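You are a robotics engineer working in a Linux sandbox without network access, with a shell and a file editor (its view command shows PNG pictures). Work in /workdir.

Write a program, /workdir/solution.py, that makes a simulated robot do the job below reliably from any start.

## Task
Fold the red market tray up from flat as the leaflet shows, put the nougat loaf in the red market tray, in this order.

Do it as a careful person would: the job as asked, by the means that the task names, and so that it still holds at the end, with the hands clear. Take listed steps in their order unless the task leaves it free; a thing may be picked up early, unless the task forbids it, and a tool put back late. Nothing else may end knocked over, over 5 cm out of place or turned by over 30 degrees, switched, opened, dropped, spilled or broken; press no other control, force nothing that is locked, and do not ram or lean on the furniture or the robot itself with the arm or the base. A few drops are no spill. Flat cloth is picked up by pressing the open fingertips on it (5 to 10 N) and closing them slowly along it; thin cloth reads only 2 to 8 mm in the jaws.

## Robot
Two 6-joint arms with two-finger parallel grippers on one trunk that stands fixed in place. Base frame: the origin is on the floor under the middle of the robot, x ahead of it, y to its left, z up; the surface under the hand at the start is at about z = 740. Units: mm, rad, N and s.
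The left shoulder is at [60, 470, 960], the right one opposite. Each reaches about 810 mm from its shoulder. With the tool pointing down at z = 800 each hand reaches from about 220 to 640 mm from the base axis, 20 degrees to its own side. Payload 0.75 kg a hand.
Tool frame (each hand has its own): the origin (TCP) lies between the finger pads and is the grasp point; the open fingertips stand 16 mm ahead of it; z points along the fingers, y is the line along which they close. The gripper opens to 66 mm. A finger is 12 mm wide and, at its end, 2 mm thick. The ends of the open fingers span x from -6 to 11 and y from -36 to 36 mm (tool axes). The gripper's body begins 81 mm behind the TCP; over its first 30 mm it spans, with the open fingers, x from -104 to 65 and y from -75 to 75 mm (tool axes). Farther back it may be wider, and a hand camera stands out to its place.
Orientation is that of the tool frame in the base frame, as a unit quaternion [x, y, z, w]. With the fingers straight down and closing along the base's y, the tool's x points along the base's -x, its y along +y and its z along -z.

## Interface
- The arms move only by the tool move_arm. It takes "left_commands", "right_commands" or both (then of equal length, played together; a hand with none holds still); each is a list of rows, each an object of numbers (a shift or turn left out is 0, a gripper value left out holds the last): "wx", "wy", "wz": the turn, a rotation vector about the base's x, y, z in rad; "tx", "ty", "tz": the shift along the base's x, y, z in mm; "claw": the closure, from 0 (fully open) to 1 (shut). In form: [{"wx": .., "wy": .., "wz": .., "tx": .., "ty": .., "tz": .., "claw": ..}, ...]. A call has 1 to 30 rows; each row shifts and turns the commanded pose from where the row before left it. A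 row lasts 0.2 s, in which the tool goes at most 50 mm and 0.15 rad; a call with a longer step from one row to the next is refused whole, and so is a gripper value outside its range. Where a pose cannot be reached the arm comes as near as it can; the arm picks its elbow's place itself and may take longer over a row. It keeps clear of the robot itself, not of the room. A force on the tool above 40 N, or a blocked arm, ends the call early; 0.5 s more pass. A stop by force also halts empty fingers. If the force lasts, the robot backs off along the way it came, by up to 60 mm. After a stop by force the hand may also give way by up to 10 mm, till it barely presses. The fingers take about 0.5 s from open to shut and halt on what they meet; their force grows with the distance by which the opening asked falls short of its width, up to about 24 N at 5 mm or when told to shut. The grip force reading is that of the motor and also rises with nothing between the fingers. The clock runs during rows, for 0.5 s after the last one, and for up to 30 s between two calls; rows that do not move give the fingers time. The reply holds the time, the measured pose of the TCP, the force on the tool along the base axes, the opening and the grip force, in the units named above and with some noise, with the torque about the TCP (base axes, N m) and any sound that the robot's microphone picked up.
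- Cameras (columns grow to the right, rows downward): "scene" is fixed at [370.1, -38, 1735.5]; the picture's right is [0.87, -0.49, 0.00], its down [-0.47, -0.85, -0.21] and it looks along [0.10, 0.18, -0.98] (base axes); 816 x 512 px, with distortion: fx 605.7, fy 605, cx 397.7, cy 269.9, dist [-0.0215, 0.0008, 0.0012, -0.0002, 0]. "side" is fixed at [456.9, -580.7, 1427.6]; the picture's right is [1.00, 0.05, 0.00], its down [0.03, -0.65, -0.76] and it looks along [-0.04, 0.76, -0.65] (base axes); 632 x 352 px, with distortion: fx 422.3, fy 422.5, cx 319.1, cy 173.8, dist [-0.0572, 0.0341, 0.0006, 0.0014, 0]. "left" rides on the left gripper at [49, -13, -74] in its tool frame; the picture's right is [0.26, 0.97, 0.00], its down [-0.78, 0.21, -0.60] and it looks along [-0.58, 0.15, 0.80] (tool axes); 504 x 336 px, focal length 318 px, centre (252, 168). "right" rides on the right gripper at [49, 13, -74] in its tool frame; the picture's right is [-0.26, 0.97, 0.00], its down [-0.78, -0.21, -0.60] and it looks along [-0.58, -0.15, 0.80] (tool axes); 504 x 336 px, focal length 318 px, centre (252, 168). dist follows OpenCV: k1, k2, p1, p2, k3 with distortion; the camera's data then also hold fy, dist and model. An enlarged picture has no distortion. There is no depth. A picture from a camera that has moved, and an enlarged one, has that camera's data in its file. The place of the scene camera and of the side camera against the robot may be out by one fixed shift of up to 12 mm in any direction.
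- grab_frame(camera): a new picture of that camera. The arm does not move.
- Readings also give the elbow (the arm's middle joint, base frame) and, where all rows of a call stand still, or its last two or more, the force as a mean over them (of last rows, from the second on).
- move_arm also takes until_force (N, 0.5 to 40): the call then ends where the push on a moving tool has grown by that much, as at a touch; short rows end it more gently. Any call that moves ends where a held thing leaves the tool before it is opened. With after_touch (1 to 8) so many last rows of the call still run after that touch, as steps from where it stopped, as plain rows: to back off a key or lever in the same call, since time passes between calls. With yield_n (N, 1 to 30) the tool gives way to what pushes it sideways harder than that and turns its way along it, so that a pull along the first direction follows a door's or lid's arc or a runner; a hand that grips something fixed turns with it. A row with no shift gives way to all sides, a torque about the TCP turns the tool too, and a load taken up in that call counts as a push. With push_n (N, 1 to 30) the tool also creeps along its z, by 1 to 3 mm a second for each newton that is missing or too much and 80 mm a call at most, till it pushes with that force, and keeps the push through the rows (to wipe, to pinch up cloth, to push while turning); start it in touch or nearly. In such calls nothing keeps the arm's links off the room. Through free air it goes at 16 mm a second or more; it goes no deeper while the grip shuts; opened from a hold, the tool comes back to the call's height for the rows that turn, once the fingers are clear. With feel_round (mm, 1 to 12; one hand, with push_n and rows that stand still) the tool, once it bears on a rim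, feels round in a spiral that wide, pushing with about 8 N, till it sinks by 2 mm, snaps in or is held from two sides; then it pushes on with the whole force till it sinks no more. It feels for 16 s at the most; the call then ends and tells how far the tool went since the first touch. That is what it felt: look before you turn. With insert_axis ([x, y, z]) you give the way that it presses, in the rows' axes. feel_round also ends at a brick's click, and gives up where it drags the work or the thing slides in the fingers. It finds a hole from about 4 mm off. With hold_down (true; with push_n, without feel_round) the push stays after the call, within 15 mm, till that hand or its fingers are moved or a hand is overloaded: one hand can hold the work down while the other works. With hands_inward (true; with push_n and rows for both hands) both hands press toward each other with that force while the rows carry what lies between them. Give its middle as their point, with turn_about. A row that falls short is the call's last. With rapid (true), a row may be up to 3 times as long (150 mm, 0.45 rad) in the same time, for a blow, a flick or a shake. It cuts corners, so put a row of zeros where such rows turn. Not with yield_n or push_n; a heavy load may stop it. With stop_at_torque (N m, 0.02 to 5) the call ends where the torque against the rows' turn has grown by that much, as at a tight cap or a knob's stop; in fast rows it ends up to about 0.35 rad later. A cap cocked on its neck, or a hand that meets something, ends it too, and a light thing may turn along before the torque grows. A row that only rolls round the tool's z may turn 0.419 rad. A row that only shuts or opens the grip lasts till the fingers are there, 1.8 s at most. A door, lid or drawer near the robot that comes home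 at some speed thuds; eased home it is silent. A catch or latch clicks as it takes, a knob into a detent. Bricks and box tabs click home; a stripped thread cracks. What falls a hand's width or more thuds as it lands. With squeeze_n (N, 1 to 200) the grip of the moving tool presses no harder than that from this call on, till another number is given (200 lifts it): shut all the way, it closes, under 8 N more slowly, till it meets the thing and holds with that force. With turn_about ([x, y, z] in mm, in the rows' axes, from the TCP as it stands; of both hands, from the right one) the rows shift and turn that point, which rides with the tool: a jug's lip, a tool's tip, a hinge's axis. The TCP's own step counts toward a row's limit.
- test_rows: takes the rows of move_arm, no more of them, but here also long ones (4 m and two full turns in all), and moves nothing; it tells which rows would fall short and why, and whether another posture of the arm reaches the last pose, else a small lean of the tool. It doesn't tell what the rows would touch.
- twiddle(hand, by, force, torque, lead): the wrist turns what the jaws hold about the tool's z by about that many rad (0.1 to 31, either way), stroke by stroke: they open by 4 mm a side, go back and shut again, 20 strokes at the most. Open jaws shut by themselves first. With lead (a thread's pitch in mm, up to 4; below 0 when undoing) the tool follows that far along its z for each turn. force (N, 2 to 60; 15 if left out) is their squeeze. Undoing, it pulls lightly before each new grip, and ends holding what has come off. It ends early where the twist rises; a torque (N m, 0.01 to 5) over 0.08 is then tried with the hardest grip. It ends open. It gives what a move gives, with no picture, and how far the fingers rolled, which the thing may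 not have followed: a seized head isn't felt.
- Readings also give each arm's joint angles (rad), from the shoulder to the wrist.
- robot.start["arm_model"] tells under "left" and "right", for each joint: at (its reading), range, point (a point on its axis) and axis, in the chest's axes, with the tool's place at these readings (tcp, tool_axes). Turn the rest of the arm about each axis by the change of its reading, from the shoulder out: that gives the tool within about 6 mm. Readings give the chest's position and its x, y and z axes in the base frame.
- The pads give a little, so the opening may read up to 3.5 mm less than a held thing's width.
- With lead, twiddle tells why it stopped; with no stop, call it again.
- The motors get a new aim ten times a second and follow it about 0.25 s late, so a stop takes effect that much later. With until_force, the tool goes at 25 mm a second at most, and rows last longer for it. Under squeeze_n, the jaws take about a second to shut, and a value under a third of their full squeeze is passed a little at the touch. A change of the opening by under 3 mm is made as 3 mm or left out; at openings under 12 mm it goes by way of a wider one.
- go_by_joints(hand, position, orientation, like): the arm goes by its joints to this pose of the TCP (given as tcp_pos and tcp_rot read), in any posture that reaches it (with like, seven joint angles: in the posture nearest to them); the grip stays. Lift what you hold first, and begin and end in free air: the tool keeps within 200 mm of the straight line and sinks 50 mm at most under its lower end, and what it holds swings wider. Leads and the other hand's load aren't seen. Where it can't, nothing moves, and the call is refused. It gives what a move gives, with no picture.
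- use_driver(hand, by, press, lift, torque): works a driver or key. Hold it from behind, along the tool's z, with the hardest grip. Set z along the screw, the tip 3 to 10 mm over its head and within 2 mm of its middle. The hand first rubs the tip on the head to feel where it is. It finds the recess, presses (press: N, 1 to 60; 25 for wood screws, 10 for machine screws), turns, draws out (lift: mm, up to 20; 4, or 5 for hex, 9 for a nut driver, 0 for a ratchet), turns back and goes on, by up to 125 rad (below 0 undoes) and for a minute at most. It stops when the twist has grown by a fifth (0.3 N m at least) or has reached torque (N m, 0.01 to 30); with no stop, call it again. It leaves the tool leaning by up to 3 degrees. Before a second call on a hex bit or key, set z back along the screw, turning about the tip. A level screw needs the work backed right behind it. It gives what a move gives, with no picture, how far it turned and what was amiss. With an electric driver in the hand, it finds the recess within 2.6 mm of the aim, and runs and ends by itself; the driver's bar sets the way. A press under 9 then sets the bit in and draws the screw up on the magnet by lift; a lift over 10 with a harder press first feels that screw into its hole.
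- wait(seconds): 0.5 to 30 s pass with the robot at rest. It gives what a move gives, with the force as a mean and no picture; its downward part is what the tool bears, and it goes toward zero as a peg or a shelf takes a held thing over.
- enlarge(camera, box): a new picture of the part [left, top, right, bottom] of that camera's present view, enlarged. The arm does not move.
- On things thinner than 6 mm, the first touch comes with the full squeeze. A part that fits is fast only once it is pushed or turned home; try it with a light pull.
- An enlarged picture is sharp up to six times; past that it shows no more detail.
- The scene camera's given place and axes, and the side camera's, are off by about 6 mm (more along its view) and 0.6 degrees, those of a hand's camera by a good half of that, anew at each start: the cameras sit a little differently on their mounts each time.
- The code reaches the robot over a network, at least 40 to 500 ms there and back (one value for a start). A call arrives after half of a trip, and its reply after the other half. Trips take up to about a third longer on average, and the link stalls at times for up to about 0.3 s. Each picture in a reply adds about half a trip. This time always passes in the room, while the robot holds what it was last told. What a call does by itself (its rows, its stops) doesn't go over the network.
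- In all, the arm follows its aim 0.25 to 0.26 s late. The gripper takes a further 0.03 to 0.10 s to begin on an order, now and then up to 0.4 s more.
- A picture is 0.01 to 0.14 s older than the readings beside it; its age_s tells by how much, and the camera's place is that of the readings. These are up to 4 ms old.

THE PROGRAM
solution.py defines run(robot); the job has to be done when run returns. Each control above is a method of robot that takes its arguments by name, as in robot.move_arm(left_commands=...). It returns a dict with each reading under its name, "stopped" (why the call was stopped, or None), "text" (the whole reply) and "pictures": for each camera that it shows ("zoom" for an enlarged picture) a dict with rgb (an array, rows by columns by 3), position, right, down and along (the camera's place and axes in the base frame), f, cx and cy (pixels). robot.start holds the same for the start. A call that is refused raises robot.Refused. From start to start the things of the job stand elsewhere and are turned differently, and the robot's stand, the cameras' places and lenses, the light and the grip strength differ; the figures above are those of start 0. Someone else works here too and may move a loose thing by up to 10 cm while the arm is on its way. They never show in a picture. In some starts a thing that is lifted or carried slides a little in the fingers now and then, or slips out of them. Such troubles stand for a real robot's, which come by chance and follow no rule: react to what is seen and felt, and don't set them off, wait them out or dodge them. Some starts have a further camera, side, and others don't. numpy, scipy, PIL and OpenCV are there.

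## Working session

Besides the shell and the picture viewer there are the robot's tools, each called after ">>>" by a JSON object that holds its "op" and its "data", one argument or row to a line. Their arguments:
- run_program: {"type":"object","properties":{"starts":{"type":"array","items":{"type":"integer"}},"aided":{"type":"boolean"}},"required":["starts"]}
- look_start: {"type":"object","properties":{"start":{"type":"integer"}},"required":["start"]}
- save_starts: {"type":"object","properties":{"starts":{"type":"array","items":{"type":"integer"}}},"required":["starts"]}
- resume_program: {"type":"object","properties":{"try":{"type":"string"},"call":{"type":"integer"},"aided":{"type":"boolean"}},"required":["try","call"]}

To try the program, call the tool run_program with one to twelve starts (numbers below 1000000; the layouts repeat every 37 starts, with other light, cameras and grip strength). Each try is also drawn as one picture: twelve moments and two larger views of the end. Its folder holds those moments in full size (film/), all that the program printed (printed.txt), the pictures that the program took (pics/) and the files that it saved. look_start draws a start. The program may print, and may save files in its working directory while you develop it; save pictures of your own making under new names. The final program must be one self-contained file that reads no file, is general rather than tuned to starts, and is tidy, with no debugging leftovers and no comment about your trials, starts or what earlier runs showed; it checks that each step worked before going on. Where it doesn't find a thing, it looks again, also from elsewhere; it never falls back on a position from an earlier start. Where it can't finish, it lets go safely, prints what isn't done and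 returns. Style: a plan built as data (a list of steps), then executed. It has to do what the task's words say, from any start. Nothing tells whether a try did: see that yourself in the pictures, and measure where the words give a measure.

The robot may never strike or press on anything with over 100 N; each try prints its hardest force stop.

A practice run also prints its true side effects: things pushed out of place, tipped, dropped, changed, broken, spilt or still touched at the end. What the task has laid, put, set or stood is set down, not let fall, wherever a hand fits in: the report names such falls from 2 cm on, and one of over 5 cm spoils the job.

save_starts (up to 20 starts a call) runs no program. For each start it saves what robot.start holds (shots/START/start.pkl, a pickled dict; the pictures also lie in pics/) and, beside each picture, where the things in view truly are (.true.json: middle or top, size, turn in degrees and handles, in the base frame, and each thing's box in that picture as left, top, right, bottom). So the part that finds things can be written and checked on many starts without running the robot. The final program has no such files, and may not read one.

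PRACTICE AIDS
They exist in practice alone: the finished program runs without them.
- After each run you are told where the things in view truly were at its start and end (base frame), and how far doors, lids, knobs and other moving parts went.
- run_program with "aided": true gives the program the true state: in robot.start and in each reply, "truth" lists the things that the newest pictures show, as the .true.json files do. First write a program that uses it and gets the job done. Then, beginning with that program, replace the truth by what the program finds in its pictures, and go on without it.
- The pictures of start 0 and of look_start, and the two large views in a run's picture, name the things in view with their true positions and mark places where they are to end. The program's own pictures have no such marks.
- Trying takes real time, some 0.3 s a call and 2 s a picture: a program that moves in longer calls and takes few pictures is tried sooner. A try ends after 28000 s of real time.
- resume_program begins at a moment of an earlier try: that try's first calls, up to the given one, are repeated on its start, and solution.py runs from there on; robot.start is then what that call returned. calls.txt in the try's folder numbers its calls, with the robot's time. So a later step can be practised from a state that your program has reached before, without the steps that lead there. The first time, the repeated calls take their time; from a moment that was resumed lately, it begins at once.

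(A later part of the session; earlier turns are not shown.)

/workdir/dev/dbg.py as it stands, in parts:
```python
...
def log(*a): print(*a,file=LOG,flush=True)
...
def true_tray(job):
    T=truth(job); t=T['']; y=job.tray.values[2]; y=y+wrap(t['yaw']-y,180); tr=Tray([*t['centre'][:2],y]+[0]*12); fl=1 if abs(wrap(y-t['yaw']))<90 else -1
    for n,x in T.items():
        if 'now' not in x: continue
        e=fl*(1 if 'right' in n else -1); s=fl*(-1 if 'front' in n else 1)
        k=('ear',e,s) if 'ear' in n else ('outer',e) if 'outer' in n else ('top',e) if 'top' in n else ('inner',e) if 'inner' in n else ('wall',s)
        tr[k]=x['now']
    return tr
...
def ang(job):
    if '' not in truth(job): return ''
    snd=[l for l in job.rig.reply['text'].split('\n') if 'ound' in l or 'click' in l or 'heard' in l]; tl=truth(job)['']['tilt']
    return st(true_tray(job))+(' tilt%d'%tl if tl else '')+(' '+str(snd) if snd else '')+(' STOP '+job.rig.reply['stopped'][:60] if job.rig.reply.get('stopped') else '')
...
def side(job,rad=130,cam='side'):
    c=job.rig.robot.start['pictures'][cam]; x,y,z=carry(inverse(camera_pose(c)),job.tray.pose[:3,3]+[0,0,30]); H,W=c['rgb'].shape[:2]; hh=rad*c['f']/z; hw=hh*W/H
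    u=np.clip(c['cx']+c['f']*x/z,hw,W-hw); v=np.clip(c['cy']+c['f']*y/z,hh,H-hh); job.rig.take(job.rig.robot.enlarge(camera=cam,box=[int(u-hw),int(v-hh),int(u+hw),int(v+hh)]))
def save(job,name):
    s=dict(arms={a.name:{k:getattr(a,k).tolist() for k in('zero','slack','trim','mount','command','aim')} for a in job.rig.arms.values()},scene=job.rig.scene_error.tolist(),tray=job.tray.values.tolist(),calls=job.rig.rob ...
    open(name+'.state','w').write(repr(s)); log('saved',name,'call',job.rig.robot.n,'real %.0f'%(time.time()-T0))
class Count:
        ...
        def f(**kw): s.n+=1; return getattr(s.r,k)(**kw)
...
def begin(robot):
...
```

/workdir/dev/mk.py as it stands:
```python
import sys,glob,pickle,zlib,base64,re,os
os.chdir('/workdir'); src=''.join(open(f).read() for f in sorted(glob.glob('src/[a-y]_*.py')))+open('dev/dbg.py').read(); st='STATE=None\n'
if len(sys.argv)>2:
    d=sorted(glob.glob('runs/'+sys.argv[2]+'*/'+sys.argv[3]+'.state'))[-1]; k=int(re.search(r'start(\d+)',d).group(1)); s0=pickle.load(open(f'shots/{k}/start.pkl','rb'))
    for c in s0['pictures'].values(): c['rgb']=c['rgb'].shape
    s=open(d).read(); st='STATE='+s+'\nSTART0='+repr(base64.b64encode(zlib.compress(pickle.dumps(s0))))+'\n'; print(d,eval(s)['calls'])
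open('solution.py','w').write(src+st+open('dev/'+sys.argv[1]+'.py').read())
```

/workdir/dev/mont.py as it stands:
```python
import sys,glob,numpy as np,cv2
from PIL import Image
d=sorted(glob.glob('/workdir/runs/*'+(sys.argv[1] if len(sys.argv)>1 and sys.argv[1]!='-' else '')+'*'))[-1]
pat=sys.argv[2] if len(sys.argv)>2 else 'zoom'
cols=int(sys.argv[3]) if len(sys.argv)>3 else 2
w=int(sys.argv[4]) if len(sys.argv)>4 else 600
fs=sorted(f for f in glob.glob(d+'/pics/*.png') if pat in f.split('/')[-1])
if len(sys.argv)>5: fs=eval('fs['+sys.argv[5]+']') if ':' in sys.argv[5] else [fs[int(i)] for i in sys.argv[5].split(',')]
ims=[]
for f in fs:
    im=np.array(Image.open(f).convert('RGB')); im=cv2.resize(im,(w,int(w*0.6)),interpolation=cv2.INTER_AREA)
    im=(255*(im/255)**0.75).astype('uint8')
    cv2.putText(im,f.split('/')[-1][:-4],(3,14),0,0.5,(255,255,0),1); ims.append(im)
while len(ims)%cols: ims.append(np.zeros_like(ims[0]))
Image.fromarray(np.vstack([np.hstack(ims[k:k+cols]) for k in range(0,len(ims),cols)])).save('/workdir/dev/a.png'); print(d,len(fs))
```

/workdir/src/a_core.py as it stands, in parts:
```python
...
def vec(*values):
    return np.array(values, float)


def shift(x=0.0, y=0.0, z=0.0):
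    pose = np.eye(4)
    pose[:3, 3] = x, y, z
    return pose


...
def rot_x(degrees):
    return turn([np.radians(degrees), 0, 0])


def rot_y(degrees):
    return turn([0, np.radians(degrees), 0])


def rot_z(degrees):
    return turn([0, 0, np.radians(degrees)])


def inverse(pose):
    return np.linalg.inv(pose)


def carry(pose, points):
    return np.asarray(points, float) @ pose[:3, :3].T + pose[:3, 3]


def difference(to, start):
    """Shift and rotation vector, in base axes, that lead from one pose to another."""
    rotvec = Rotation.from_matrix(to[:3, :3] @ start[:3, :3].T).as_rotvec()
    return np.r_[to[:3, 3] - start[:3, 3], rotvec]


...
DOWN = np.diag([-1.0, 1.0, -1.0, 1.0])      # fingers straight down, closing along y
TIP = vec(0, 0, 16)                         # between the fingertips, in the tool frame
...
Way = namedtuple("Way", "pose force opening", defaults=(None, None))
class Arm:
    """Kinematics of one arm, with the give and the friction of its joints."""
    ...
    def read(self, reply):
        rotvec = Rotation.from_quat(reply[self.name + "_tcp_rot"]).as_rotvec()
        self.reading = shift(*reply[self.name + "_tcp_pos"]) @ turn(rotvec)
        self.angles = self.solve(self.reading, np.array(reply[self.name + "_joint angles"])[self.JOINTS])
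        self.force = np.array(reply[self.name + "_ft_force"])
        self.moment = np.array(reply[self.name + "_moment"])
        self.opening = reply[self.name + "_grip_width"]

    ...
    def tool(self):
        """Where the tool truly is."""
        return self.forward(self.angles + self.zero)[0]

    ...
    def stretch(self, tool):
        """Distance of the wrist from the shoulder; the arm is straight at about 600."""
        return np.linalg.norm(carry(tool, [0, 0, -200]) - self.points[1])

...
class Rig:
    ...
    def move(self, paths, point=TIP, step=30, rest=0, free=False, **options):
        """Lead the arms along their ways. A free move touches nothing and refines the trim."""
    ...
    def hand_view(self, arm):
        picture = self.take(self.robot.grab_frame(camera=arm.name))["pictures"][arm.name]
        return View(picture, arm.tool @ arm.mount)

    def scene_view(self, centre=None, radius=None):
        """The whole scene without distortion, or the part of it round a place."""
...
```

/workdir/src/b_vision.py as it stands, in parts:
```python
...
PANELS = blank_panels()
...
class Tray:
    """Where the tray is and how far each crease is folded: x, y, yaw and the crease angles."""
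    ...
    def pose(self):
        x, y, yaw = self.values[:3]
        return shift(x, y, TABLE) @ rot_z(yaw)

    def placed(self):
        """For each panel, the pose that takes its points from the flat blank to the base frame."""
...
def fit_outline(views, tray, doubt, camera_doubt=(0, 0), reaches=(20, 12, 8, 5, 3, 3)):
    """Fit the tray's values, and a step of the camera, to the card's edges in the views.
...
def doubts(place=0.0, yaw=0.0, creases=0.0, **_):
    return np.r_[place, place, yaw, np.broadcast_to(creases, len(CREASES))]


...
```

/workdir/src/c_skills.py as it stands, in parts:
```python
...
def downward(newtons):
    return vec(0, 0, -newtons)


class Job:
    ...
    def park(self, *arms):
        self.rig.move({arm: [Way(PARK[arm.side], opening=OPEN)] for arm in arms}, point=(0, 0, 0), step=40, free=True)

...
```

View /workdir/start0/pics/000_scene.png

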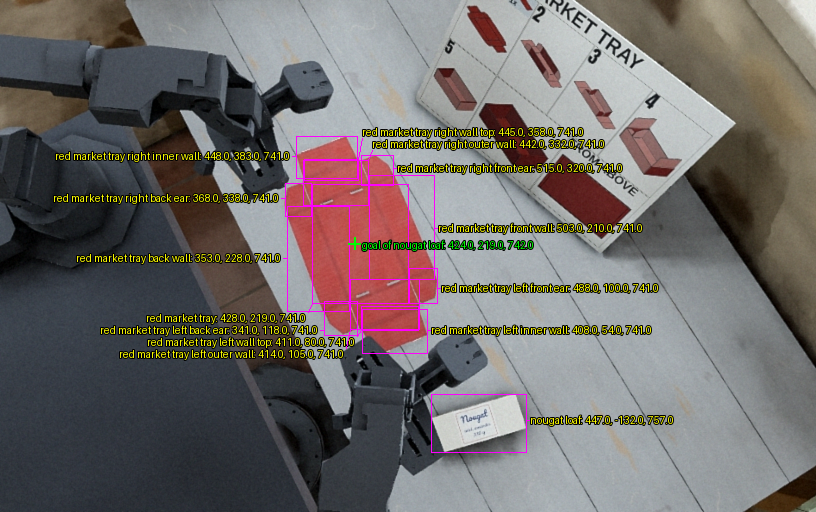

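```bash
cd /workdir && cat shots/1/pics/000_scene.true.json | python3 -c "
import json,sys
d=json.load(sys.stdin)
for t in (d if isinstance(d,list) else d['things']): print(json.dumps(t)[:400])
"; ls runs/023_start1 runs/023_start1/pics; cat runs/023_start1/log.txt
```

```text
{"name": "red market tray", "centre": [423.0, 8.0, 741.0], "size": [181.0, 104.0, 2.0], "yaw": 100.0, "tilt": 0, "foot_top_z": [740.0, 742.0], "box": [269, 177, 386, 270]}
{"name": "nougat loaf", "centre": [489.0, -341.0, 757.0], "size": [144.0, 54.0, 34.0], "yaw": -178.0, "tilt": 0, "foot_top_z": [740.0, 774.0], "box": [478, 262, 547, 349]}
{"name": "red market tray inside", "top": [419.0, 7.0, 742.0], "size": [142.0, 78.0], "yaw": 100.0}
{"name": "red market tray right back ear", "centre": [331.0, 104.0, 741.0], "handles": [[331.0, 122.0, 741.0]], "moves": "turns", "axis": [0.98, 0.18, 0.0], "pivot": [332.0, 82.0, 741.0], "now": 0.0, "shut_open": [90.0, 0.0], "box": [239, 218, 270, 249]}
{"name": "red market tray right outer wall", "centre": [403.0, 121.0, 741.0], "moves": "turns", "axis": [0.98, 0.18, 0.0], "pivot": [407.0, 97.0, 741.0], "now": 0.0, "shut_open": [90.0, 0.0], "box": [246, 166, 296, 226]}
{"name": "red market tray right wall top", "centre": [398.0, 146.0, 741.0], "moves": "turns", "axis": [0.98, 0.18, 0.0], "pivot": [399.0, 144.0, 741.0], "now": -0.0, "shut_open": [90.0, 0.0], "box": [245, 167, 273, 214]}
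{"name": "red market tray right inner wall", "centre": [394.0, 171.0, 741.0], "handles": [[391.0, 186.0, 741.0]], "moves": "turns", "axis": [0.98, 0.18, 0.0], "pivot": [398.0, 148.0, 741.0], "now": -0.0, "shut_open": [90.0, 0.0], "box": [229, 158, 271, 213]}
{"name": "red market tray back wall", "centre": [348.0, -5.0, 741.0], "moves": "turns", "axis": [-0.18, 0.98, 0.0], "pivot": [372.0, -1.0, 741.0], "now": -0.0, "shut_open": [90.0, 0.0], "box": [258, 227, 359, 292]}
{"name": "red market tray right front ear", "centre": [476.0, 130.0, 741.0], "handles": [[469.0, 147.0, 741.0]], "moves": "turns", "axis": [0.98, 0.18, 0.0], "pivot": [482.0, 109.0, 741.0], "now": 0.0, "shut_open": [90.0, 0.0], "box": [276, 152, 309, 177]}
{"name": "red market tray front wall", "centre": [497.0, 21.0, 741.0], "moves": "turns", "axis": [0.18, -0.98, 0.0], "pivot": [474.0, 17.0, 741.0], "now": -0.0, "shut_open": [90.0, 0.0], "box": [298, 156, 396, 218]}
{"name": "red market tray left back ear", "centre": [370.0, -114.0, 741.0], "handles": [[377.0, -131.0, 741.0]], "moves": "turns", "axis": [-0.98, -0.18, 0.0], "pivot": [364.0, -92.0, 741.0], "now": 0.0, "shut_open": [90.0, 0.0], "box": [347, 270, 380, 297]}
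{"name": "red market tray left inner wall", "centre": [452.0, -155.0, 741.0], "handles": [[455.0, -170.0, 741.0]], "moves": "turns", "axis": [-0.98, -0.18, 0.0], "pivot": [448.0, -132.0, 741.0], "now": -0.0, "shut_open": [90.0, 0.0], "box": [396, 232, 432, 269]}
{"name": "red market tray left wall top", "centre": [448.0, -130.0, 741.0], "moves": "turns", "axis": [-0.98, -0.18, 0.0], "pivot": [447.0, -128.0, 741.0], "now": -0.0, "shut_open": [90.0, 0.0], "box": [388, 231, 411, 271]}
{"name": "red market tray left outer wall", "centre": [443.0, -105.0, 741.0], "moves": "turns", "axis": [-0.98, -0.18, 0.0], "pivot": [439.0, -81.0, 741.0], "now": 0.0, "shut_open": [90.0, 0.0], "box": [360, 219, 409, 272]}
{"name": "red market tray left front ear", "centre": [515.0, -88.0, 741.0], "handles": [[514.0, -106.0, 741.0]], "moves": "turns", "axis": [-0.98, -0.18, 0.0], "pivot": [513.0, -65.0, 741.0], "now": -0.0, "shut_open": [90.0, 0.0], "box": [385, 197, 415, 228]}
{"name": "leaflet", "centre": [714.0, 13.0, 873.0], "size": [420.0, 193.0, 265.0], "yaw": -74.0, "tilt": 0, "foot_top_z": [740.0, 1005.0], "box": [296, -4, 582, 183]}
runs/023_start1:
calls.txt
film
film.png
log.txt
pics
pre.state
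printed.txt
solution.py

runs/023_start1/pics:
051_zoom.json
051_zoom.png
053_left.json
053_left.png
068_left.json
068_left.png
080_left.json
080_left.png
090_left.json
090_left.png
103_left.json
103_left.png
--- ('wall', -1) N 10 SQ 10 a 1.2 [-0.35, -0.35, -0.28, 0.67]
sq [  0.1 -17.6   0.1] roll 1.7 Fz 16 M 0.38 w 59.4 g 9.2 ang 0.4 @414,127/96 
sq [  0.1 -17.7   0.1] roll 1.7 Fz 14 M 0.35 w 59.4 g 9.1 ang 0.4 @414,127/96 
off [ 0.2 10.9 31.8] roll 1.6 Fz -4 M -0.09 w 65.9 g 0.0 ang 0.9 @413,127/96 
--- ('wall', -1) N 10 SQ 14 a 1.6 [-0.21, -0.25, 0.72]
sq [ -1.  -17.8   0.2] roll 1.6 Fz 17 M 0.67 w 58.5 g 12.2 ang 0.9 @414,127/96 
sq [ -1.  -17.8   0.2] roll 1.6 Fz 17 M 0.66 w 58.5 g 12.0 ang 1.0 @414,127/96 
off [-1.8  8.6 29.7] roll 1.5 Fz -2 M -0.12 w 65.9 g 0.1 ang 1.1 @411,127/97 
--- ('wall', -1) N 14 SQ 20 a 2.3 [0.59]
sq [ -0.6 -19.9   0.4] roll 1.6 Fz 19 M 0.39 w 52.4 g 13.0 ang 1.9 @411,127/97 w-=2
sq [ -0.5 -19.8   0.4] roll 1.6 Fz 18 M 0.45 w 52.4 g 13.0 ang 1.9 @411,127/97 w-=2
off [ 0.3  8.  27.9] roll 2.1 Fz -4 M -0.14 w 65.9 g 0.1 ang 1.3 @406,128/97 
--- ('wall', 1) N 20 SQ 17 a 1.9 [-0.4, 0.64]
sq [ -1.4 -19.1   0.1] roll 1.4 Fz 22 M 0.80 w 58.1 g 15.4 ang 0.4 @404,128/97 
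5 [-1.6  9.8  1.2] roll -3.4 Fz 20 M 0.77 w 58.0 g 14.6 ang 6.6 @404,128/97 w+=7
10 [-1.5  7.1  0.5] roll -8.6 Fz 22 M 0.56 w 51.1 g 11.0 ang 11.5 @405,128/97 w+=12
15 [-1.7  8.4  0. ] roll -12.6 Fz 19 M 0.45 w 46.9 g 0.0 ang 0.3 @404,128/97 
off [-0.1  9.7 32.1] roll -13.1 Fz -4 M 0.05 w 65.9 g 0.1 ang 0.3 @410,127/97 
--- ('wall', -1) N 20 SQ 22 a 1.6 [-0.71, -0.71, 0.74]
sq [ -0.  -18.1  -0.1] roll 1.6 Fz 24 M 0.72 w 59.5 g 18.1 ang 1.0 @411,127/97 
5 [-0.1 11.5  0.9] roll -3.6 Fz 28 M 1.14 w 59.4 g 17.9 ang 7.9 @411,127/97 w-=8
10 [-0.2 11.6  0.9] roll -8.3 Fz 27 M 1.09 w 58.9 g 19.1 ang 13.7 @411,127/97 w-=14
15 [0.2 9.7 0.2] roll -12.8 Fz 20 M 0.52 w 51.0 g 9.7 ang 17.3 @409,127/97 w-=17
20 [0.2 9.7 0.2] roll -17.4 Fz 20 M 0.49 w 50.7 g 8.8 ang 22.5 @409,127/97 w-=22
25 [ 0.4 11.9 -0.8] roll -21.7 Fz 20 M 0.37 w 46.2 g 0.0 ang 5.1 @408,127/98 w-=5
off [-0.  12.9 31.8] roll -23.4 Fz -4 M -0.04 w 65.9 g 0.1 ang 5.1 @402,127/97 w-=5
saved pre call 92 real 68
```

```bash
cd /workdir
cat > dev/e16.py <<'EOF'
def crease_frame(tray, crease, along=0.0):
    parent, point, outward, _ = PANELS[crease]
    return tray.placed()[parent] @ shift(*point) @ rot_z(np.degrees(np.arctan2(outward[0], -outward[1]))) @ shift(along, 0, 0)
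def facing(arm,F): return (rot_z(180) if F[:2,0]@(arm.points[1]-F[:3,3])[:2]>0 else np.eye(4))@DOWN
def look(job,arm,creases=0):
    v=job.rig.hand_view(arm); f=fit_outline([v],job.tray,doubts(6,2,creases),reaches=(20,12,8,5,3,3)); job.tray=f.tray
def sh(job,arm,F,D,tag,pt=TIP):
    T=inverse(F)@arm.tool@shift(*pt); e=np.degrees(difference(T,D)[3:])
    log(tag,T[:3,3],'rot',e,'F',(F[:3,:3].T@arm.force).round().astype(int),'M %.2f w %.1f g %.1f'%((F[:3,:3].T@arm.moment)[0],arm.opening,job.rig.reply[arm.name+'_gripper_force']),ang(job))
def pinch(job,arm,crease,along,N,SQ,push,top,gap=4,L=47,stepd=10):
    rig=job.rig; F=crease_frame(job.tray,crease,along)@shift(0,0,-1); D=facing(arm,F); sg=D[1,1]; y=33-L-gap
    rig.move({arm:[Way(F@shift(0,y,70)@D,opening=66)]},free=True,squeeze_n=200); look(job,arm); F=crease_frame(job.tray,crease,along)@shift(0,0,-1)
    a=3; T=F@shift(0,y,0)@rot_x(a)@D
    rig.move({arm:[Way(shift(0,0,10)@T)]},free=True)
    rig.move({arm:[Way(T),Way(T,downward(N))]},step=4); Ms=[]
    for a in np.arange(2.3,-1,-.35):
        rig.move({arm:[Way(F@shift(0,y,0)@rot_x(a)@D,downward(N))]}); Ms.append((F[:3,:3].T@arm.moment)[0])
        if Ms[-1]>-.01*N: break
    log('---',crease,'N',N,'SQ',SQ,'a %.1f'%a,np.round(Ms,2).tolist())
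    rig.move({arm:[Way(arm.aim@shift(*TIP),downward(N),44)]},rest=5,squeeze_n=SQ); sh(job,arm,F,D,'sq')
    pt=vec(0,sg*arm.opening/2,16); P=arm.aim@shift(*pt); P=shift(*carry(inverse(F),P[:3,3])); P[2,3]=1
    force=downward(N)+push*F[:3,1]
    for x0 in range(0,top,stepd):
        rig.move({arm:[Way(F@P@shift(0,.1*x,0)@rot_x(a-x)@D,force) for x in np.arange(x0,x0+stepd+.1,2.5)]},point=pt); sh(job,arm,F,D,x0+stepd,pt); top=x0+stepd
        if arm.opening<46 or rig.reply['stopped']: break
    T=arm.tool@shift(*pt)
    rig.move({arm:[Way(T),Way(shift(0,0,3)@T,None,66),Way(shift(0,0,40)@T)]},point=pt); sh(job,arm,F,D,'off',pt)
    job.tray=true_tray(job)
def bend(job,arm,crease,along,to,depth=30,ahead=25,opening=34):
    rig=job.rig; F=crease_frame(job.tray,crease,along); D=facing(arm,F); rest=job.tray[crease]; b=min(max(rest+ahead,50),90)
    def at(b,r,out=0): return F@rot_x(90-b)@shift(0,-out,r)@D
    out=35*np.sin(np.radians(b-rest))*.7; r=max(47-depth,((opening/2+2+out)*np.cos(np.radians(b))+1)/np.sin(np.radians(b)))
    log('--- bend',crease,'rest %.0f b %.0f r %.0f out %.0f'%(rest,b,r,out),'stretch %.0f %.0f'%(arm.stretch(at(b,r+16,out)),arm.stretch(at(to,r+16))))
    rig.move({arm:[Way(shift(0,0,40)@at(b,75,out),None,opening),Way(at(b,60,out))]},free=True,squeeze_n=200)
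    rig.move({arm:[Way(at(b,r,out))]},step=12,free=True); sh(job,arm,F,D,'in')
    rig.move({arm:[Way(at(b,r,out),None,0)]},rest=2); sh(job,arm,F,D,'shut'); side(job,130)
    r=r-out/np.tan(np.radians(b))
    for lo,hi in((b,90),(90,to)):
        rig.move({arm:[Way(at(x,r)) for x in np.linspace(lo,hi,7)[1:]]}); sh(job,arm,F,D,hi)
    side(job,130)
    rig.move({arm:[Way(at(to-22,r)),Way(at(to-22,r),None,20),Way(at(to-22,r)),Way(at(to-22,90))]}); sh(job,arm,F,D,'off')
    job.tray=true_tray(job)
def run(robot):
    job=begin(robot); rig,arm=job.rig,job.left
    for s in(1,-1):
        pinch(job,arm,('wall',s),-40*s,26,14,6,50)
    save(job,'pre')
    for s in(1,-1):
        if job.tray['wall',s]>12: bend(job,arm,('wall',s),-40*s,117)
    job.park(arm); side(job,200); job.rig.scene_view(job.tray.pose[:3,3],200); save(job,'walls')
EOF
python3 dev/mk.py e16 018 st1
```

```text
runs/018_start1/st1.state 38
```

>>> {"op": "resume_program", "data": {
  "try": "runs/018_start1",
  "call": 38,
  "aided": true
}}

```text
start 1: the program ran to its end; ended at 110 s after 21 calls; force stops 3, the hardest at 40 N; side effects: none; picture: runs/024_start1/film.png
truly, at the start (base frame, mm): red market tray middle [423.0, 8.0, 741.0], turned 100.0 degrees; nougat loaf middle [489.0, -341.0, 757.0], turned -178.0 degrees; red market tray inside top [419.0, 7.0, 742.0], turned 100.0 degrees; red market tray right back ear middle [331.0, 104.0, 741.0], turned to 0.0 degrees (shut 90.0, open 0.0); red market tray right outer wall middle [403.0, 121.0, 741.0], turned to 0.0 degrees (shut 90.0, open 0.0); red market tray right wall top middle [398.0, 146.0, 741.0], turned to -0.0 degrees (shut 90.0, open 0.0); red market tray right inner wall middle [394.0, 171.0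, 741.0], turned to -0.0 degrees (shut 90.0, open 0.0); red market tray back wall middle [348.0, -5.0, 741.0], turned to -0.0 degrees (shut 90.0, open 0.0); red market tray right front ear middle [476.0, 130.0, 741.0], turned to 0.0 degrees (shut 90.0, open 0.0); red market tray front wall middle [497.0, 21.0, 741.0], turned to -0.0 degrees (shut 90.0, open 0.0); red market tray left back ear middle [370.0, -114.0, 741.0], turned to 0.0 degrees (shut 90.0, open 0.0); red market tray left inner wall middle [452.0, -155.0, 741.0], turned to -0.0 degrees (shut 90.0, open 0.0); red market tray left wall top middle [448.0, -130.0, 741.0], turned to -0.0 degrees (shut 90.0, open 0.0); red market tray left outer wall middle [443.0, -105.0, 741.0], turned to 0.0 degrees (shut 90.0, open 0.0); red market tray left front ear middle [515.0, -88.0, 741.0], turned to -0.0 degrees (shut 90.0, open 0.0); leaflet middle [714.0, 13.0, 873.0], turned -74.0 degrees
truly, at the end (base frame, mm): red market tray middle [415.0, 126.0, 741.0], turned 96.0 degrees; nougat loaf middle [489.0, -341.0, 757.0], turned -178.0 degrees; red market tray inside top [411.0, 126.0, 742.0], turned 96.0 degrees; red market tray right inner wall middle [397.0, 291.0, 741.0], turned to -0.0 degrees (shut 90.0, open 0.0); red market tray right wall top middle [400.0, 265.0, 741.0], turned to 0.0 degrees (shut 90.0, open 0.0); red market tray right back ear middle [330.0, 228.0, 742.0], turned to 0.5 degrees (shut 90.0, open 0.0); red market tray right outer wall middle [403.0, 240.0, 741.0], turned to 0.2 degrees (shut 90.0, open 0.0); red market tray right front ear middle [477.0, 244.0, 742.0], turned to 0.0 degrees (shut 90.0, open 0.0); red market tray back wall middle [340.0, 118.0, 741.0], turned to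 1.1 degrees (shut 90.0, open 0.0); red market tray front wall middle [490.0, 134.0, 742.0], turned to 1.4 degrees (shut 90.0, open 0.0)
truly, parts that move: red market tray right back ear turns from 90 (shut) to 0 (open) degrees: 0 at the start, 0 to 0.5 on the way, 0.5 at the end; red market tray right outer wall turns from 90 (shut) to 0 (open) degrees: 0 at the start, 0 to 0.3 on the way, 0.2 at the end; red market tray right wall top turns from 90 (shut) to 0 (open) degrees: -0 at the start, -0 to -0 on the way, 0 at the end; red market tray right inner wall turns from 90 (shut) to 0 (open) degrees: -0 at the start, -0 to -0 on the way, -0 at the end; red market tray back wall turns from 90 (shut) to 0 (open) degrees: -0 at the start, -0 to 2.2 on the way, 1.1 at the end; red market tray right front ear turns from 90 (shut) to 0 (open) degrees: 0 at the start, 0 to 0.1 on the way, 0 at the end; red market tray front wall turns from 90 (shut) to 0 (open) degrees: -0 at the start, -0 to 1.4 on the way, 1.4 at the end; red market tray left back ear turns from 90 (shut) to 0 (open) degrees: 0 at the start, 0 to 0.5 on the way, 0.5 at the end
```

```bash
cd /workdir && dev/L
```

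```text
runs/024_start1/
--- ('wall', 1) N 26 SQ 14 a 1.9 [-0.73, -0.09]
sq [ -1.2 -18.2   0.1] rot [1.5 0.3 0.2] F [-3 -2 26] M 0.88 w 59.6 g 12.0 @412,127/96 
10 [-1.5 13.2  1.3] rot [-0.1  0.4 -0.1] F [1 1 4] M 0.06 w 56.6 g 4.9 @415,127/96 w+=2 STOP stopped in row 4 (left hand): the force on the tool passed i
off [ 3.2 16.3 46.9] rot [ 0.2 -0.5 -0.5] F [ 0  0 -4] M 0.08 w 65.9 g 0.0 @416,126/96 
--- ('wall', -1) N 26 SQ 14 a 1.9 [-0.85, 0.86]
sq [  0.5 -17.4   0.5] rot [ 1.6 -0.1 -0.2] F [-2 -2  6] M 0.37 w 61.7 g 0.8 @417,127/96  STOP stopped in row 1 (left hand): the force on the tool passed i
10 [ 0.8 15.   1.5] rot [0.4 0.4 0.3] F [3 3 2] M -0.01 w 64.5 g 0.1 @415,126/96  STOP stopped in row 4 (left hand): the force on the tool passed i
off [-4.2 11.5 44. ] rot [-0.2  0.9 -0. ] F [ 0  0 -3] M -0.11 w 65.9 g 0.1 @415,126/96 
saved pre call 56 real 20
saved walls call 59 real 23
```

```bash
cd /workdir && sed -i 's/-40\*s,26,14,6,50/-40*s,20,13,6,50/' dev/e16.py && python3 dev/mk.py e16 018 st1
```

```text
runs/018_start1/st1.state 38
```

>>> {"op": "resume_program", "data": {
  "try": "runs/018_start1",
  "call": 38,
  "aided": true
}}

```text
start 1: the program ran to its end; ended at 141 s after 33 calls; force stops 1, the hardest at 40 N; side effects: none; picture: runs/025_start1/film.png
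truly, at the start (base frame, mm): red market tray middle [423.0, 8.0, 741.0], turned 100.0 degrees; nougat loaf middle [489.0, -341.0, 757.0], turned -178.0 degrees; red market tray inside top [419.0, 7.0, 742.0], turned 100.0 degrees; red market tray right back ear middle [331.0, 104.0, 741.0], turned to 0.0 degrees (shut 90.0, open 0.0); red market tray right outer wall middle [403.0, 121.0, 741.0], turned to 0.0 degrees (shut 90.0, open 0.0); red market tray right wall top middle [398.0, 146.0, 741.0], turned to -0.0 degrees (shut 90.0, open 0.0); red market tray right inner wall middle [394.0, 171.0, 741.0], turned to -0.0 degrees (shut 90.0, open 0.0); red market tray back wall middle [348.0, -5.0, 741.0], turned to -0.0 degrees (shut 90.0, open 0.0); red market tray right front ear middle [476.0, 130.0, 741.0], turned to 0.0 degrees (shut 90.0, open 0.0); red market tray front wall middle [497.0, 21.0, 741.0], turned to -0.0 degrees (shut 90.0, open 0.0); red market tray left back ear middle [370.0, -114.0, 741.0], turned to 0.0 degrees (shut 90.0, open 0.0); red market tray left inner wall middle [452.0, -155.0, 741.0], turned to -0.0 degrees (shut 90.0, open 0.0); red market tray left wall top middle [448.0, -130.0, 741.0], turned to -0.0 degrees (shut 90.0, open 0.0); red market tray left outer wall middle [443.0, -105.0, 741.0], turned to 0.0 degrees (shut 90.0, open 0.0); red market tray left front ear middle [515.0, -88.0, 741.0], turned to -0.0 degrees (shut 90.0, open 0.0); leaflet middle [714.0, 13.0, 873.0], turned -74.0 degrees
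truly, at the end (base frame, mm): red market tray middle [416.0, 123.0, 741.0], turned 97.0 degrees; nougat loaf middle [489.0, -341.0, 757.0], turned -178.0 degrees; red market tray inside top [412.0, 123.0, 742.0], turned 97.0 degrees; red market tray right inner wall middle [395.0, 288.0, 742.0], turned to -0.0 degrees (shut 90.0, open 0.0); red market tray right wall top middle [398.0, 263.0, 742.0], turned to -0.0 degrees (shut 90.0, open 0.0); red market tray right back ear middle [329.0, 224.0, 741.0], turned to 0.6 degrees (shut 90.0, open 0.0); red market tray right outer wall middle [402.0, 237.0, 741.0], turned to 0.7 degrees (shut 90.0, open 0.0); red market tray right front ear middle [474.0, 242.0, 750.0], turned to 0.7 degrees (shut 90.0, open 0.0); red market tray back wall middle [341.0, 114.0, 741.0], turned to 0.4 degrees (shut 90.0, open 0.0); red market tray front wall middle [489.0, 132.0, 750.0], turned to 22.7 degrees (shut 90.0, open 0.0)
truly, parts that move: red market tray right back ear turns from 90 (shut) to 0 (open) degrees: 0 at the start, 0 to 0.7 on the way, 0.6 at the end; red market tray right outer wall turns from 90 (shut) to 0 (open) degrees: 0 at the start, 0 to 1 on the way, 0.7 at the end; red market tray right wall top turns from 90 (shut) to 0 (open) degrees: -0 at the start, -0 to -0 on the way, -0 at the end; red market tray right inner wall turns from 90 (shut) to 0 (open) degrees: -0 at the start, -0.1 to -0 on the way, -0 at the end; red market tray back wall turns from 90 (shut) to 0 (open) degrees: -0 at the start, -0 to 0.5 on the way, 0.4 at the end; red market tray right front ear turns from 90 (shut) to 0 (open) degrees: 0 at the start, 0 to 0.7 on the way, 0.7 at the end; red market tray front wall turns from 90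 (shut) to 0 (open) degrees: -0 at the start, -0 to 48.2 on the way, 22.7 at the end; red market tray left back ear turns from 90 (shut) to 0 (open) degrees: 0 at the start, 0 to 0.6 on the way, 0.6 at the end
```

```bash
cd /workdir && dev/L
```

```text
runs/025_start1/
--- ('wall', 1) N 20 SQ 13 a 2.3 [0.13]
sq [ -0.7 -18.4   0.1] rot [1.6 0.2 0.4] F [-3 -3 22] M 0.73 w 60.2 g 12.4 @411,126/96 
10 [-3.7 27.4  0.6] rot [-5.1  0.2 -2.2] F [ 3 -6 17] M 0.37 w 43.1 g 0.0 @421,128/93 
off [-5.3 30.1 40.7] rot [-5.   0.1 -2.1] F [-1  0 -5] M 0.05 w 65.9 g 0.1 @430,127/93 
--- ('wall', -1) N 20 SQ 13 a 1.6 [-0.67, -0.38, 1.15]
sq [  0.1 -15.5  -0. ] rot [ 1.5 -0.2 -0.3] F [-1 -2 25] M 0.79 w 62.3 g 12.4 @430,127/93 
10 [-0.2 20.1  1. ] rot [-6.2  0.9  1. ] F [ -2 -14  25] M 0.76 w 60.9 g 11.4 @426,126/94 w-=11
20 [-0.2 22.7  1. ] rot [-15.9   0.8   1.6] F [ -5 -15  26] M 0.61 w 59.6 g 12.0 @424,126/95 w-=24
30 [-0.5 23.5  0.8] rot [-25.9   0.8   1.8] F [ -3 -13  30] M 0.26 w 58.0 g 12.3 @424,125/95 w-=37
40 [-2.2 23.8 -0. ] rot [-35.8   1.4   3.4] F [ -3 -14  28] M -0.16 w 54.5 g 12.0 @423,125/95 w-=48
50 [-1.8 27.1 -0.8] rot [-39.6   1.3   4. ] F [0 2 1] M -0.07 w 44.9 g 0.1 @418,124/97 w-=23 STOP stopped in row 5 (left hand): the force on the tool passed i
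off [-5.3 23.9 42.5] rot [-39.7   1.9   3.9] F [-3 -2 -4] M 0.07 w 65.8 g 0.1 @416,123/97 w-=23
saved pre call 60 real 32
--- bend ('wall', -1) rest 23 b 50 r 27 out 11 stretch 633 430
in [ 29.  -22.6 119.7] rot [34.2  1.  -1.9] F [19 29  8] M 0.08 w 33.7 g 0.1 @416,123/97 w-=23
shut [ 27.4 -22.5 114.2] rot [34.4  1.3 -1.8] F [12 17  9] M 0.15 w 0.0 g 26.0 @416,123/97 w-=23
90 [  9.8 -13.5  82.2] rot [-1.5 -1.1 -1.1] F [-6 -7 -1] M 0.08 w 0.0 g 25.7 @416,123/97 w-=23
117 [10.  -3.8 79.4] rot [-28.   -2.   -1.3] F [-5 -4 -2] M 0.07 w 0.0 g 25.8 @416,123/97 w-=23
off [  9.9  -7.7 153.3] rot [-6.5 -1.3 -0.8] F [ 0  0 -4] M -0.16 w 20.0 g 0.1 @416,123/97 w-=23
saved walls call 71 real 43
```

```bash
cd /workdir && python3 - <<'EOF'
s=open('dev/e16.py').read()
s=s[:s.index('def bend')]
s+='''
def variant(tray,**kw):
    return Tray(tray.values)
def folded(tray,changes):
    t=Tray(tray.values)
    for k,v in changes.items(): t[k]=v
    return t
def grip(job,arm,crease,along,b,gamma,flip,opening=32):
    """returns the tool pose in the panel's flat coordinates"""
    rig=job.rig; F=crease_frame(job.tray,crease,along); D=flip@DOWN; rest=job.tray[crease]
    def at(r,out=0,back=0): return F@rot_x(90-b)@shift(0,-out,r)@rot_y(gamma)@shift(0,0,back)@D
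    out=35*np.sin(np.radians(b-rest))*.6; r=((opening/2+2+out)*np.cos(np.radians(b))+1)/np.sin(np.radians(b))+8*abs(np.sin(np.radians(gamma)))
    log('--- grip',crease,'rest %.0f b %.0f r %.0f out %.0f'%(rest,b,r,out),'stretch %.0f'%arm.stretch(at(r,out,16)))
    rig.move({arm:[Way(shift(0,0,40)@at(r,out,60),None,opening),Way(at(r,out,50))]},free=True,squeeze_n=200)
    rig.move({arm:[Way(at(r,out))]},step=12,free=True); sh(job,arm,F,D,'in')
    rig.move({arm:[Way(at(r,out),None,0)]},rest=2); sh(job,arm,F,D,'shut'); side(job,130)
    job.tray=true_tray(job)
    return inverse(folded(job.tray,{crease:b}).placed()[crease])@at(r,out)
def run(robot):
    job=begin(robot); rig,arm=job.rig,job.left
    for s in(1,-1):
        pinch(job,arm,('ear',1,s),68*s,13,7,0,45,L=48,stepd=15)
    save(job,'pre')
    for s,gamma in((1,30),(-1,10)):
        ear,wall=('ear',1,s),('wall',s)
        if job.tray[ear]<12: continue
        G=grip(job,arm,ear,72*s,55,gamma*s,np.eye(4) if s>0 else rot_z(180)); t=job.tray; F=crease_frame(t,wall)
        for th,e in((15,55),(30,50),(45,40),(60,30))[:4 if s>0 else 3]:
            rig.move({arm:[Way(folded(t,{wall:th,ear:e}).placed()[ear]@G)]}); log(th,e,np.degrees(difference(arm.tool,arm.aim)[3:]),arm.force,arm.opening,ang(job))
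        side(job,130)
        T=folded(t,{wall:th-15,ear:e}).placed()[ear]@G
        rig.move({arm:[Way(T),Way(T,None,30),Way(T),Way(T@shift(0,0,-50)),Way(shift(0,0,60)@T@shift(0,0,-50))]}); log('off',ang(job)); job.tray=true_tray(job)
    save(job,'walls')
'''
open('dev/e17.py','w').write(s)
EOF
python3 dev/mk.py e17 018 st1
```

```text
runs/018_start1/st1.state 38
```

>>> {"op": "resume_program", "data": {
  "try": "runs/018_start1",
  "call": 38,
  "aided": true
}}

```text
start 1: the program ran to its end; ended at 151 s after 44 calls; force stops 0; side effects: none; picture: runs/026_start1/film.png
truly, at the start (base frame, mm): red market tray middle [423.0, 8.0, 741.0], turned 100.0 degrees; nougat loaf middle [489.0, -341.0, 757.0], turned -178.0 degrees; red market tray inside top [419.0, 7.0, 742.0], turned 100.0 degrees; red market tray right back ear middle [331.0, 104.0, 741.0], turned to 0.0 degrees (shut 90.0, open 0.0); red market tray right outer wall middle [403.0, 121.0, 741.0], turned to 0.0 degrees (shut 90.0, open 0.0); red market tray right wall top middle [398.0, 146.0, 741.0], turned to -0.0 degrees (shut 90.0, open 0.0); red market tray right inner wall middle [394.0, 171.0, 741.0], turned to -0.0 degrees (shut 90.0, open 0.0); red market tray back wall middle [348.0, -5.0, 741.0], turned to -0.0 degrees (shut 90.0, open 0.0); red market tray right front ear middle [476.0, 130.0, 741.0], turned to 0.0 degrees (shut 90.0, open 0.0); red market tray front wall middle [497.0, 21.0, 741.0], turned to -0.0 degrees (shut 90.0, open 0.0); red market tray left back ear middle [370.0, -114.0, 741.0], turned to 0.0 degrees (shut 90.0, open 0.0); red market tray left inner wall middle [452.0, -155.0, 741.0], turned to -0.0 degrees (shut 90.0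, open 0.0); red market tray left wall top middle [448.0, -130.0, 741.0], turned to -0.0 degrees (shut 90.0, open 0.0); red market tray left outer wall middle [443.0, -105.0, 741.0], turned to 0.0 degrees (shut 90.0, open 0.0); red market tray left front ear middle [515.0, -88.0, 741.0], turned to -0.0 degrees (shut 90.0, open 0.0); leaflet middle [714.0, 13.0, 873.0], turned -74.0 degrees
truly, at the end (base frame, mm): red market tray middle [420.0, 117.0, 741.0], turned 97.0 degrees; nougat loaf middle [489.0, -341.0, 757.0], turned -178.0 degrees; red market tray inside top [416.0, 117.0, 742.0], turned 97.0 degrees; red market tray right outer wall middle [407.0, 231.0, 741.0], turned to 0.1 degrees (shut 90.0, open 0.0); red market tray right wall top middle [403.0, 257.0, 741.0], turned to 0.0 degrees (shut 90.0, open 0.0); red market tray right inner wall middle [401.0, 282.0, 741.0], turned to 0.0 degrees (shut 90.0, open 0.0); red market tray right back ear middle [334.0, 217.0, 750.0], turned to 24.0 degrees (shut 90.0, open 0.0); red market tray right front ear middle [481.0, 234.0, 750.0], turned to 23.3 degrees (shut 90.0, open 0.0); red market tray back wall middle [345.0, 108.0, 741.0], turned to -0.0 degrees (shut 90.0, open 0.0); red market tray front wall middle [495.0, 126.0, 741.0], turned to -0.0 degrees (shut 90.0, open 0.0); red market tray left outer wall middle [433.0, 4.0, 741.0], turned to 0.0 degrees (shut 90.0, open 0.0); red market tray left back ear middle [359.0, -1.0, 741.0], turned to 0.4 degrees (shut 90.0, open 0.0); red market tray left front ear middle [506.0, 16.0, 741.0], turned to 0.4 degrees (shut 90.0, open 0.0); red market tray left wall top middle [436.0, -22.0, 741.0], turned to -0.0 degrees (shut 90.0, open 0.0); red market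 tray left inner wall middle [439.0, -47.0, 741.0], turned to -0.1 degrees (shut 90.0, open 0.0); leaflet middle [714.0, 13.0, 873.0], turned -74.0 degrees
truly, parts that move: red market tray right back ear turns from 90 (shut) to 0 (open) degrees: 0 at the start, 0 to 53.6 on the way, 24 at the end; red market tray right outer wall turns from 90 (shut) to 0 (open) degrees: 0 at the start, 0 to 0.1 on the way, 0.1 at the end; red market tray right wall top turns from 90 (shut) to 0 (open) degrees: -0 at the start, -0 to -0 on the way, 0 at the end; red market tray right inner wall turns from 90 (shut) to 0 (open) degrees: -0 at the start, -0 to -0 on the way, 0 at the end; red market tray back wall turns from 90 (shut) to 0 (open) degrees: -0 at the start, -0 to 0.3 on the way, -0 at the end; red market tray right front ear turns from 90 (shut) to 0 (open) degrees: 0 at the start, 0 to 52.4 on the way, 23.3 at the end; red market tray front wall turns from 90 (shut) to 0 (open) degrees: -0 at the start, -0 to 0.5 on the way, -0 at the end; red market tray left back ear turns from 90 (shut) to 0 (open) degrees: 0 at the start, 0 to 0.4 on the way, 0.4 at the end
```

```bash
cd /workdir && dev/L; python3 dev/mont.py - zoom 2 600
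```

```text
runs/026_start1/
--- ('ear', 1, 1) N 13 SQ 7 a 1.9 [-0.7, 0.21]
sq [  0.9 -18.8   0.3] rot [ 1.3 -0.4 -0.5] F [ 5 -5 19] M 0.59 w 58.4 g 9.0 @413,128/96 
15 [ 1.3 11.1  1.4] rot [-13.3  -0.5  -0.5] F [ 5 -7 18] M 0.50 w 57.5 g 6.5 @413,128/96 e++=19
30 [ 1.3 11.9  1.4] rot [-27.2  -1.2  -0.2] F [  5 -10  23] M 0.30 w 55.9 g 6.6 @413,128/96 e++=36
45 [ 0.6 13.6  0.1] rot [-42.   -2.4   1. ] F [ 2 -9 24] M -0.33 w 52.4 g 4.2 @414,127/96 e++=54
off [-1.2 13.3 41.4] rot [-42.2  -2.6   0.8] F [-2  4 -4] M 0.12 w 65.9 g 0.1 @417,121/96 e++=24
--- ('ear', 1, -1) N 13 SQ 7 a 1.2 [-0.52, -0.53, -0.38, 0.75]
sq [  0.9 -17.4   0.2] rot [ 1.4  0.  -0.3] F [ 3 -1 19] M 0.30 w 59.8 g 9.3 @417,122/96 e++=24
15 [ 1.  13.2  1.3] rot [-13.1  -0.6  -0.3] F [ 5 -4 18] M 0.55 w 58.9 g 5.4 @417,122/96 e++=24 e+-=18
30 [ 1.  14.1  1. ] rot [-26.8  -1.9   0.1] F [ 5 -7 21] M 0.35 w 57.1 g 5.5 @417,122/96 e++=24 e+-=36
45 [ 0.8 15.2  0.2] rot [-40.5  -3.    0.9] F [  5 -10  24] M -0.01 w 54.2 g 7.6 @418,121/97 e++=24 e+-=52
off [-0.3 12.  37.8] rot [-40.7  -3.    0.7] F [-8  8 -3] M 0.15 w 65.9 g 0.1 @420,117/97 e++=24 e+-=23
saved pre call 62 real 33
--- grip ('ear', 1, 1) rest 24 b 55 r 25 out 11 stretch 226
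in [ 25.7 -49.7  68.2] rot [33.3 29.   8.9] F [ 2 -2  2] M -0.15 w 32.1 g 0.0 @420,117/97 e++=24 e+-=23
shut [ 25.7 -49.4  68.2] rot [33.2 29.   8.6] F [ 2 -2 -1] M 0.12 w 0.0 g 25.7 @420,117/97 e++=24 e+-=23
15 55 [  2.1 -10.2  -0.2] [-1.1  0.  -5.6] 0.0 @420,117/97 e++=24 e+-=23
30 50 [  8.6 -23.3  -0.6] [-2.1 -2.2 -5. ] 0.0 @420,117/97 e++=24 e+-=23
45 40 [ 19.3 -36.6  -5.5] [-1.5 -0.4 -3.6] 0.0 @420,117/97 e++=24 e+-=23
60 30 [ 29.1 -48.1 -12.3] [-1.2 -0.5 -5.1] 0.0 @420,117/97 e++=24 e+-=23
off @420,117/97 e++=24 e+-=23
--- grip ('ear', 1, -1) rest 23 b 55 r 23 out 11 stretch 455
in [207.2 -45.   78.2] rot [ -45.5   46.7 -151. ] F [-1  4 -4] M -0.07 w 32.1 g 0.2 @420,117/97 e++=24 e+-=23
shut [ 69.  -38.4  37.9] rot [ -29.3   40.  -131. ] F [ 4 -2  3] M 0.05 w 0.0 g 25.6 @420,117/97 e++=24 e+-=23
15 55 [ 46.2 -55.6 -89.4] [-0.3 -1.5 -1. ] 0.0 @420,117/97 e++=24 e+-=23
30 50 [ 47.3 -36.4 -55.7] [ 3.5 -2.8 -2.6] 0.0 @420,117/97 e++=24 e+-=23
45 40 [ 50.7 -29.9 -32.9] [ 1.5 -0.1  1.8] 0.0 @420,117/97 e++=24 e+-=23
off @420,117/97 e++=24 e+-=23
saved walls call 82 real 47
/workdir/runs/026_start1 5
```

```bash
cd /workdir && cat > dev/base.py <<'EOF'
import glob,pickle,os
os.chdir('/workdir')
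exec(''.join(open(f).read() for f in sorted(glob.glob('src/[a-y]_*.py'))))
np.set_printoptions(precision=2, suppress=True, linewidth=200)
def start(k): return pickle.load(open(f'shots/{k}/start.pkl','rb'))
EOF
python3 - <<'EOF'
exec(open('/workdir/dev/base.py').read())
s=start(1); a=Arm('left',s); print(a.limits.T,a.home,a.points,a.axes,a.home_tool,sep='\n')
EOF
grep -n "" runs/026_start1/calls.txt | sed -n '63,66p;73,76p' | cut -c1-300
```

```text
[[-3.05 -1.82  0.03 -3.05 -1.83 -3.05]
 [ 3.05  1.22  3.11  3.05  2.2   3.05]]
[ 0.93  0.39  1.27 -0.    1.5   0.92]
[[  60.   470.   912. ]
 [  60.   470.   960. ]
 [ 161.   335.2 1215.3]
 [ 280.5  175.7 1198.1]
 [ 340.2   96.  1189.5]
 [ 339.2   97.5 1084.8]]
[[ 0.    0.   -1.  ]
 [ 0.8   0.6   0.  ]
 [ 0.8   0.6   0.  ]
 [-0.6   0.8   0.09]
 [ 0.8   0.6   0.  ]
 [ 0.01 -0.01  1.  ]]
[[ -1.     0.01  -0.01 338.4 ]
 [  0.01   1.     0.01  98.9 ]
 [  0.01   0.01  -1.   989.8 ]
 [  0.     0.     0.     1.  ]]
63:63 130.0 s move_arm
64:64 131.0 s move_arm
65:65 132.0 s move_arm
66:66 132.2 s enlarge
73:73 140.0 s move_arm
74:74 141.0 s move_arm
75:75 142.1 s move_arm
76:76 143.6 s move_arm
```

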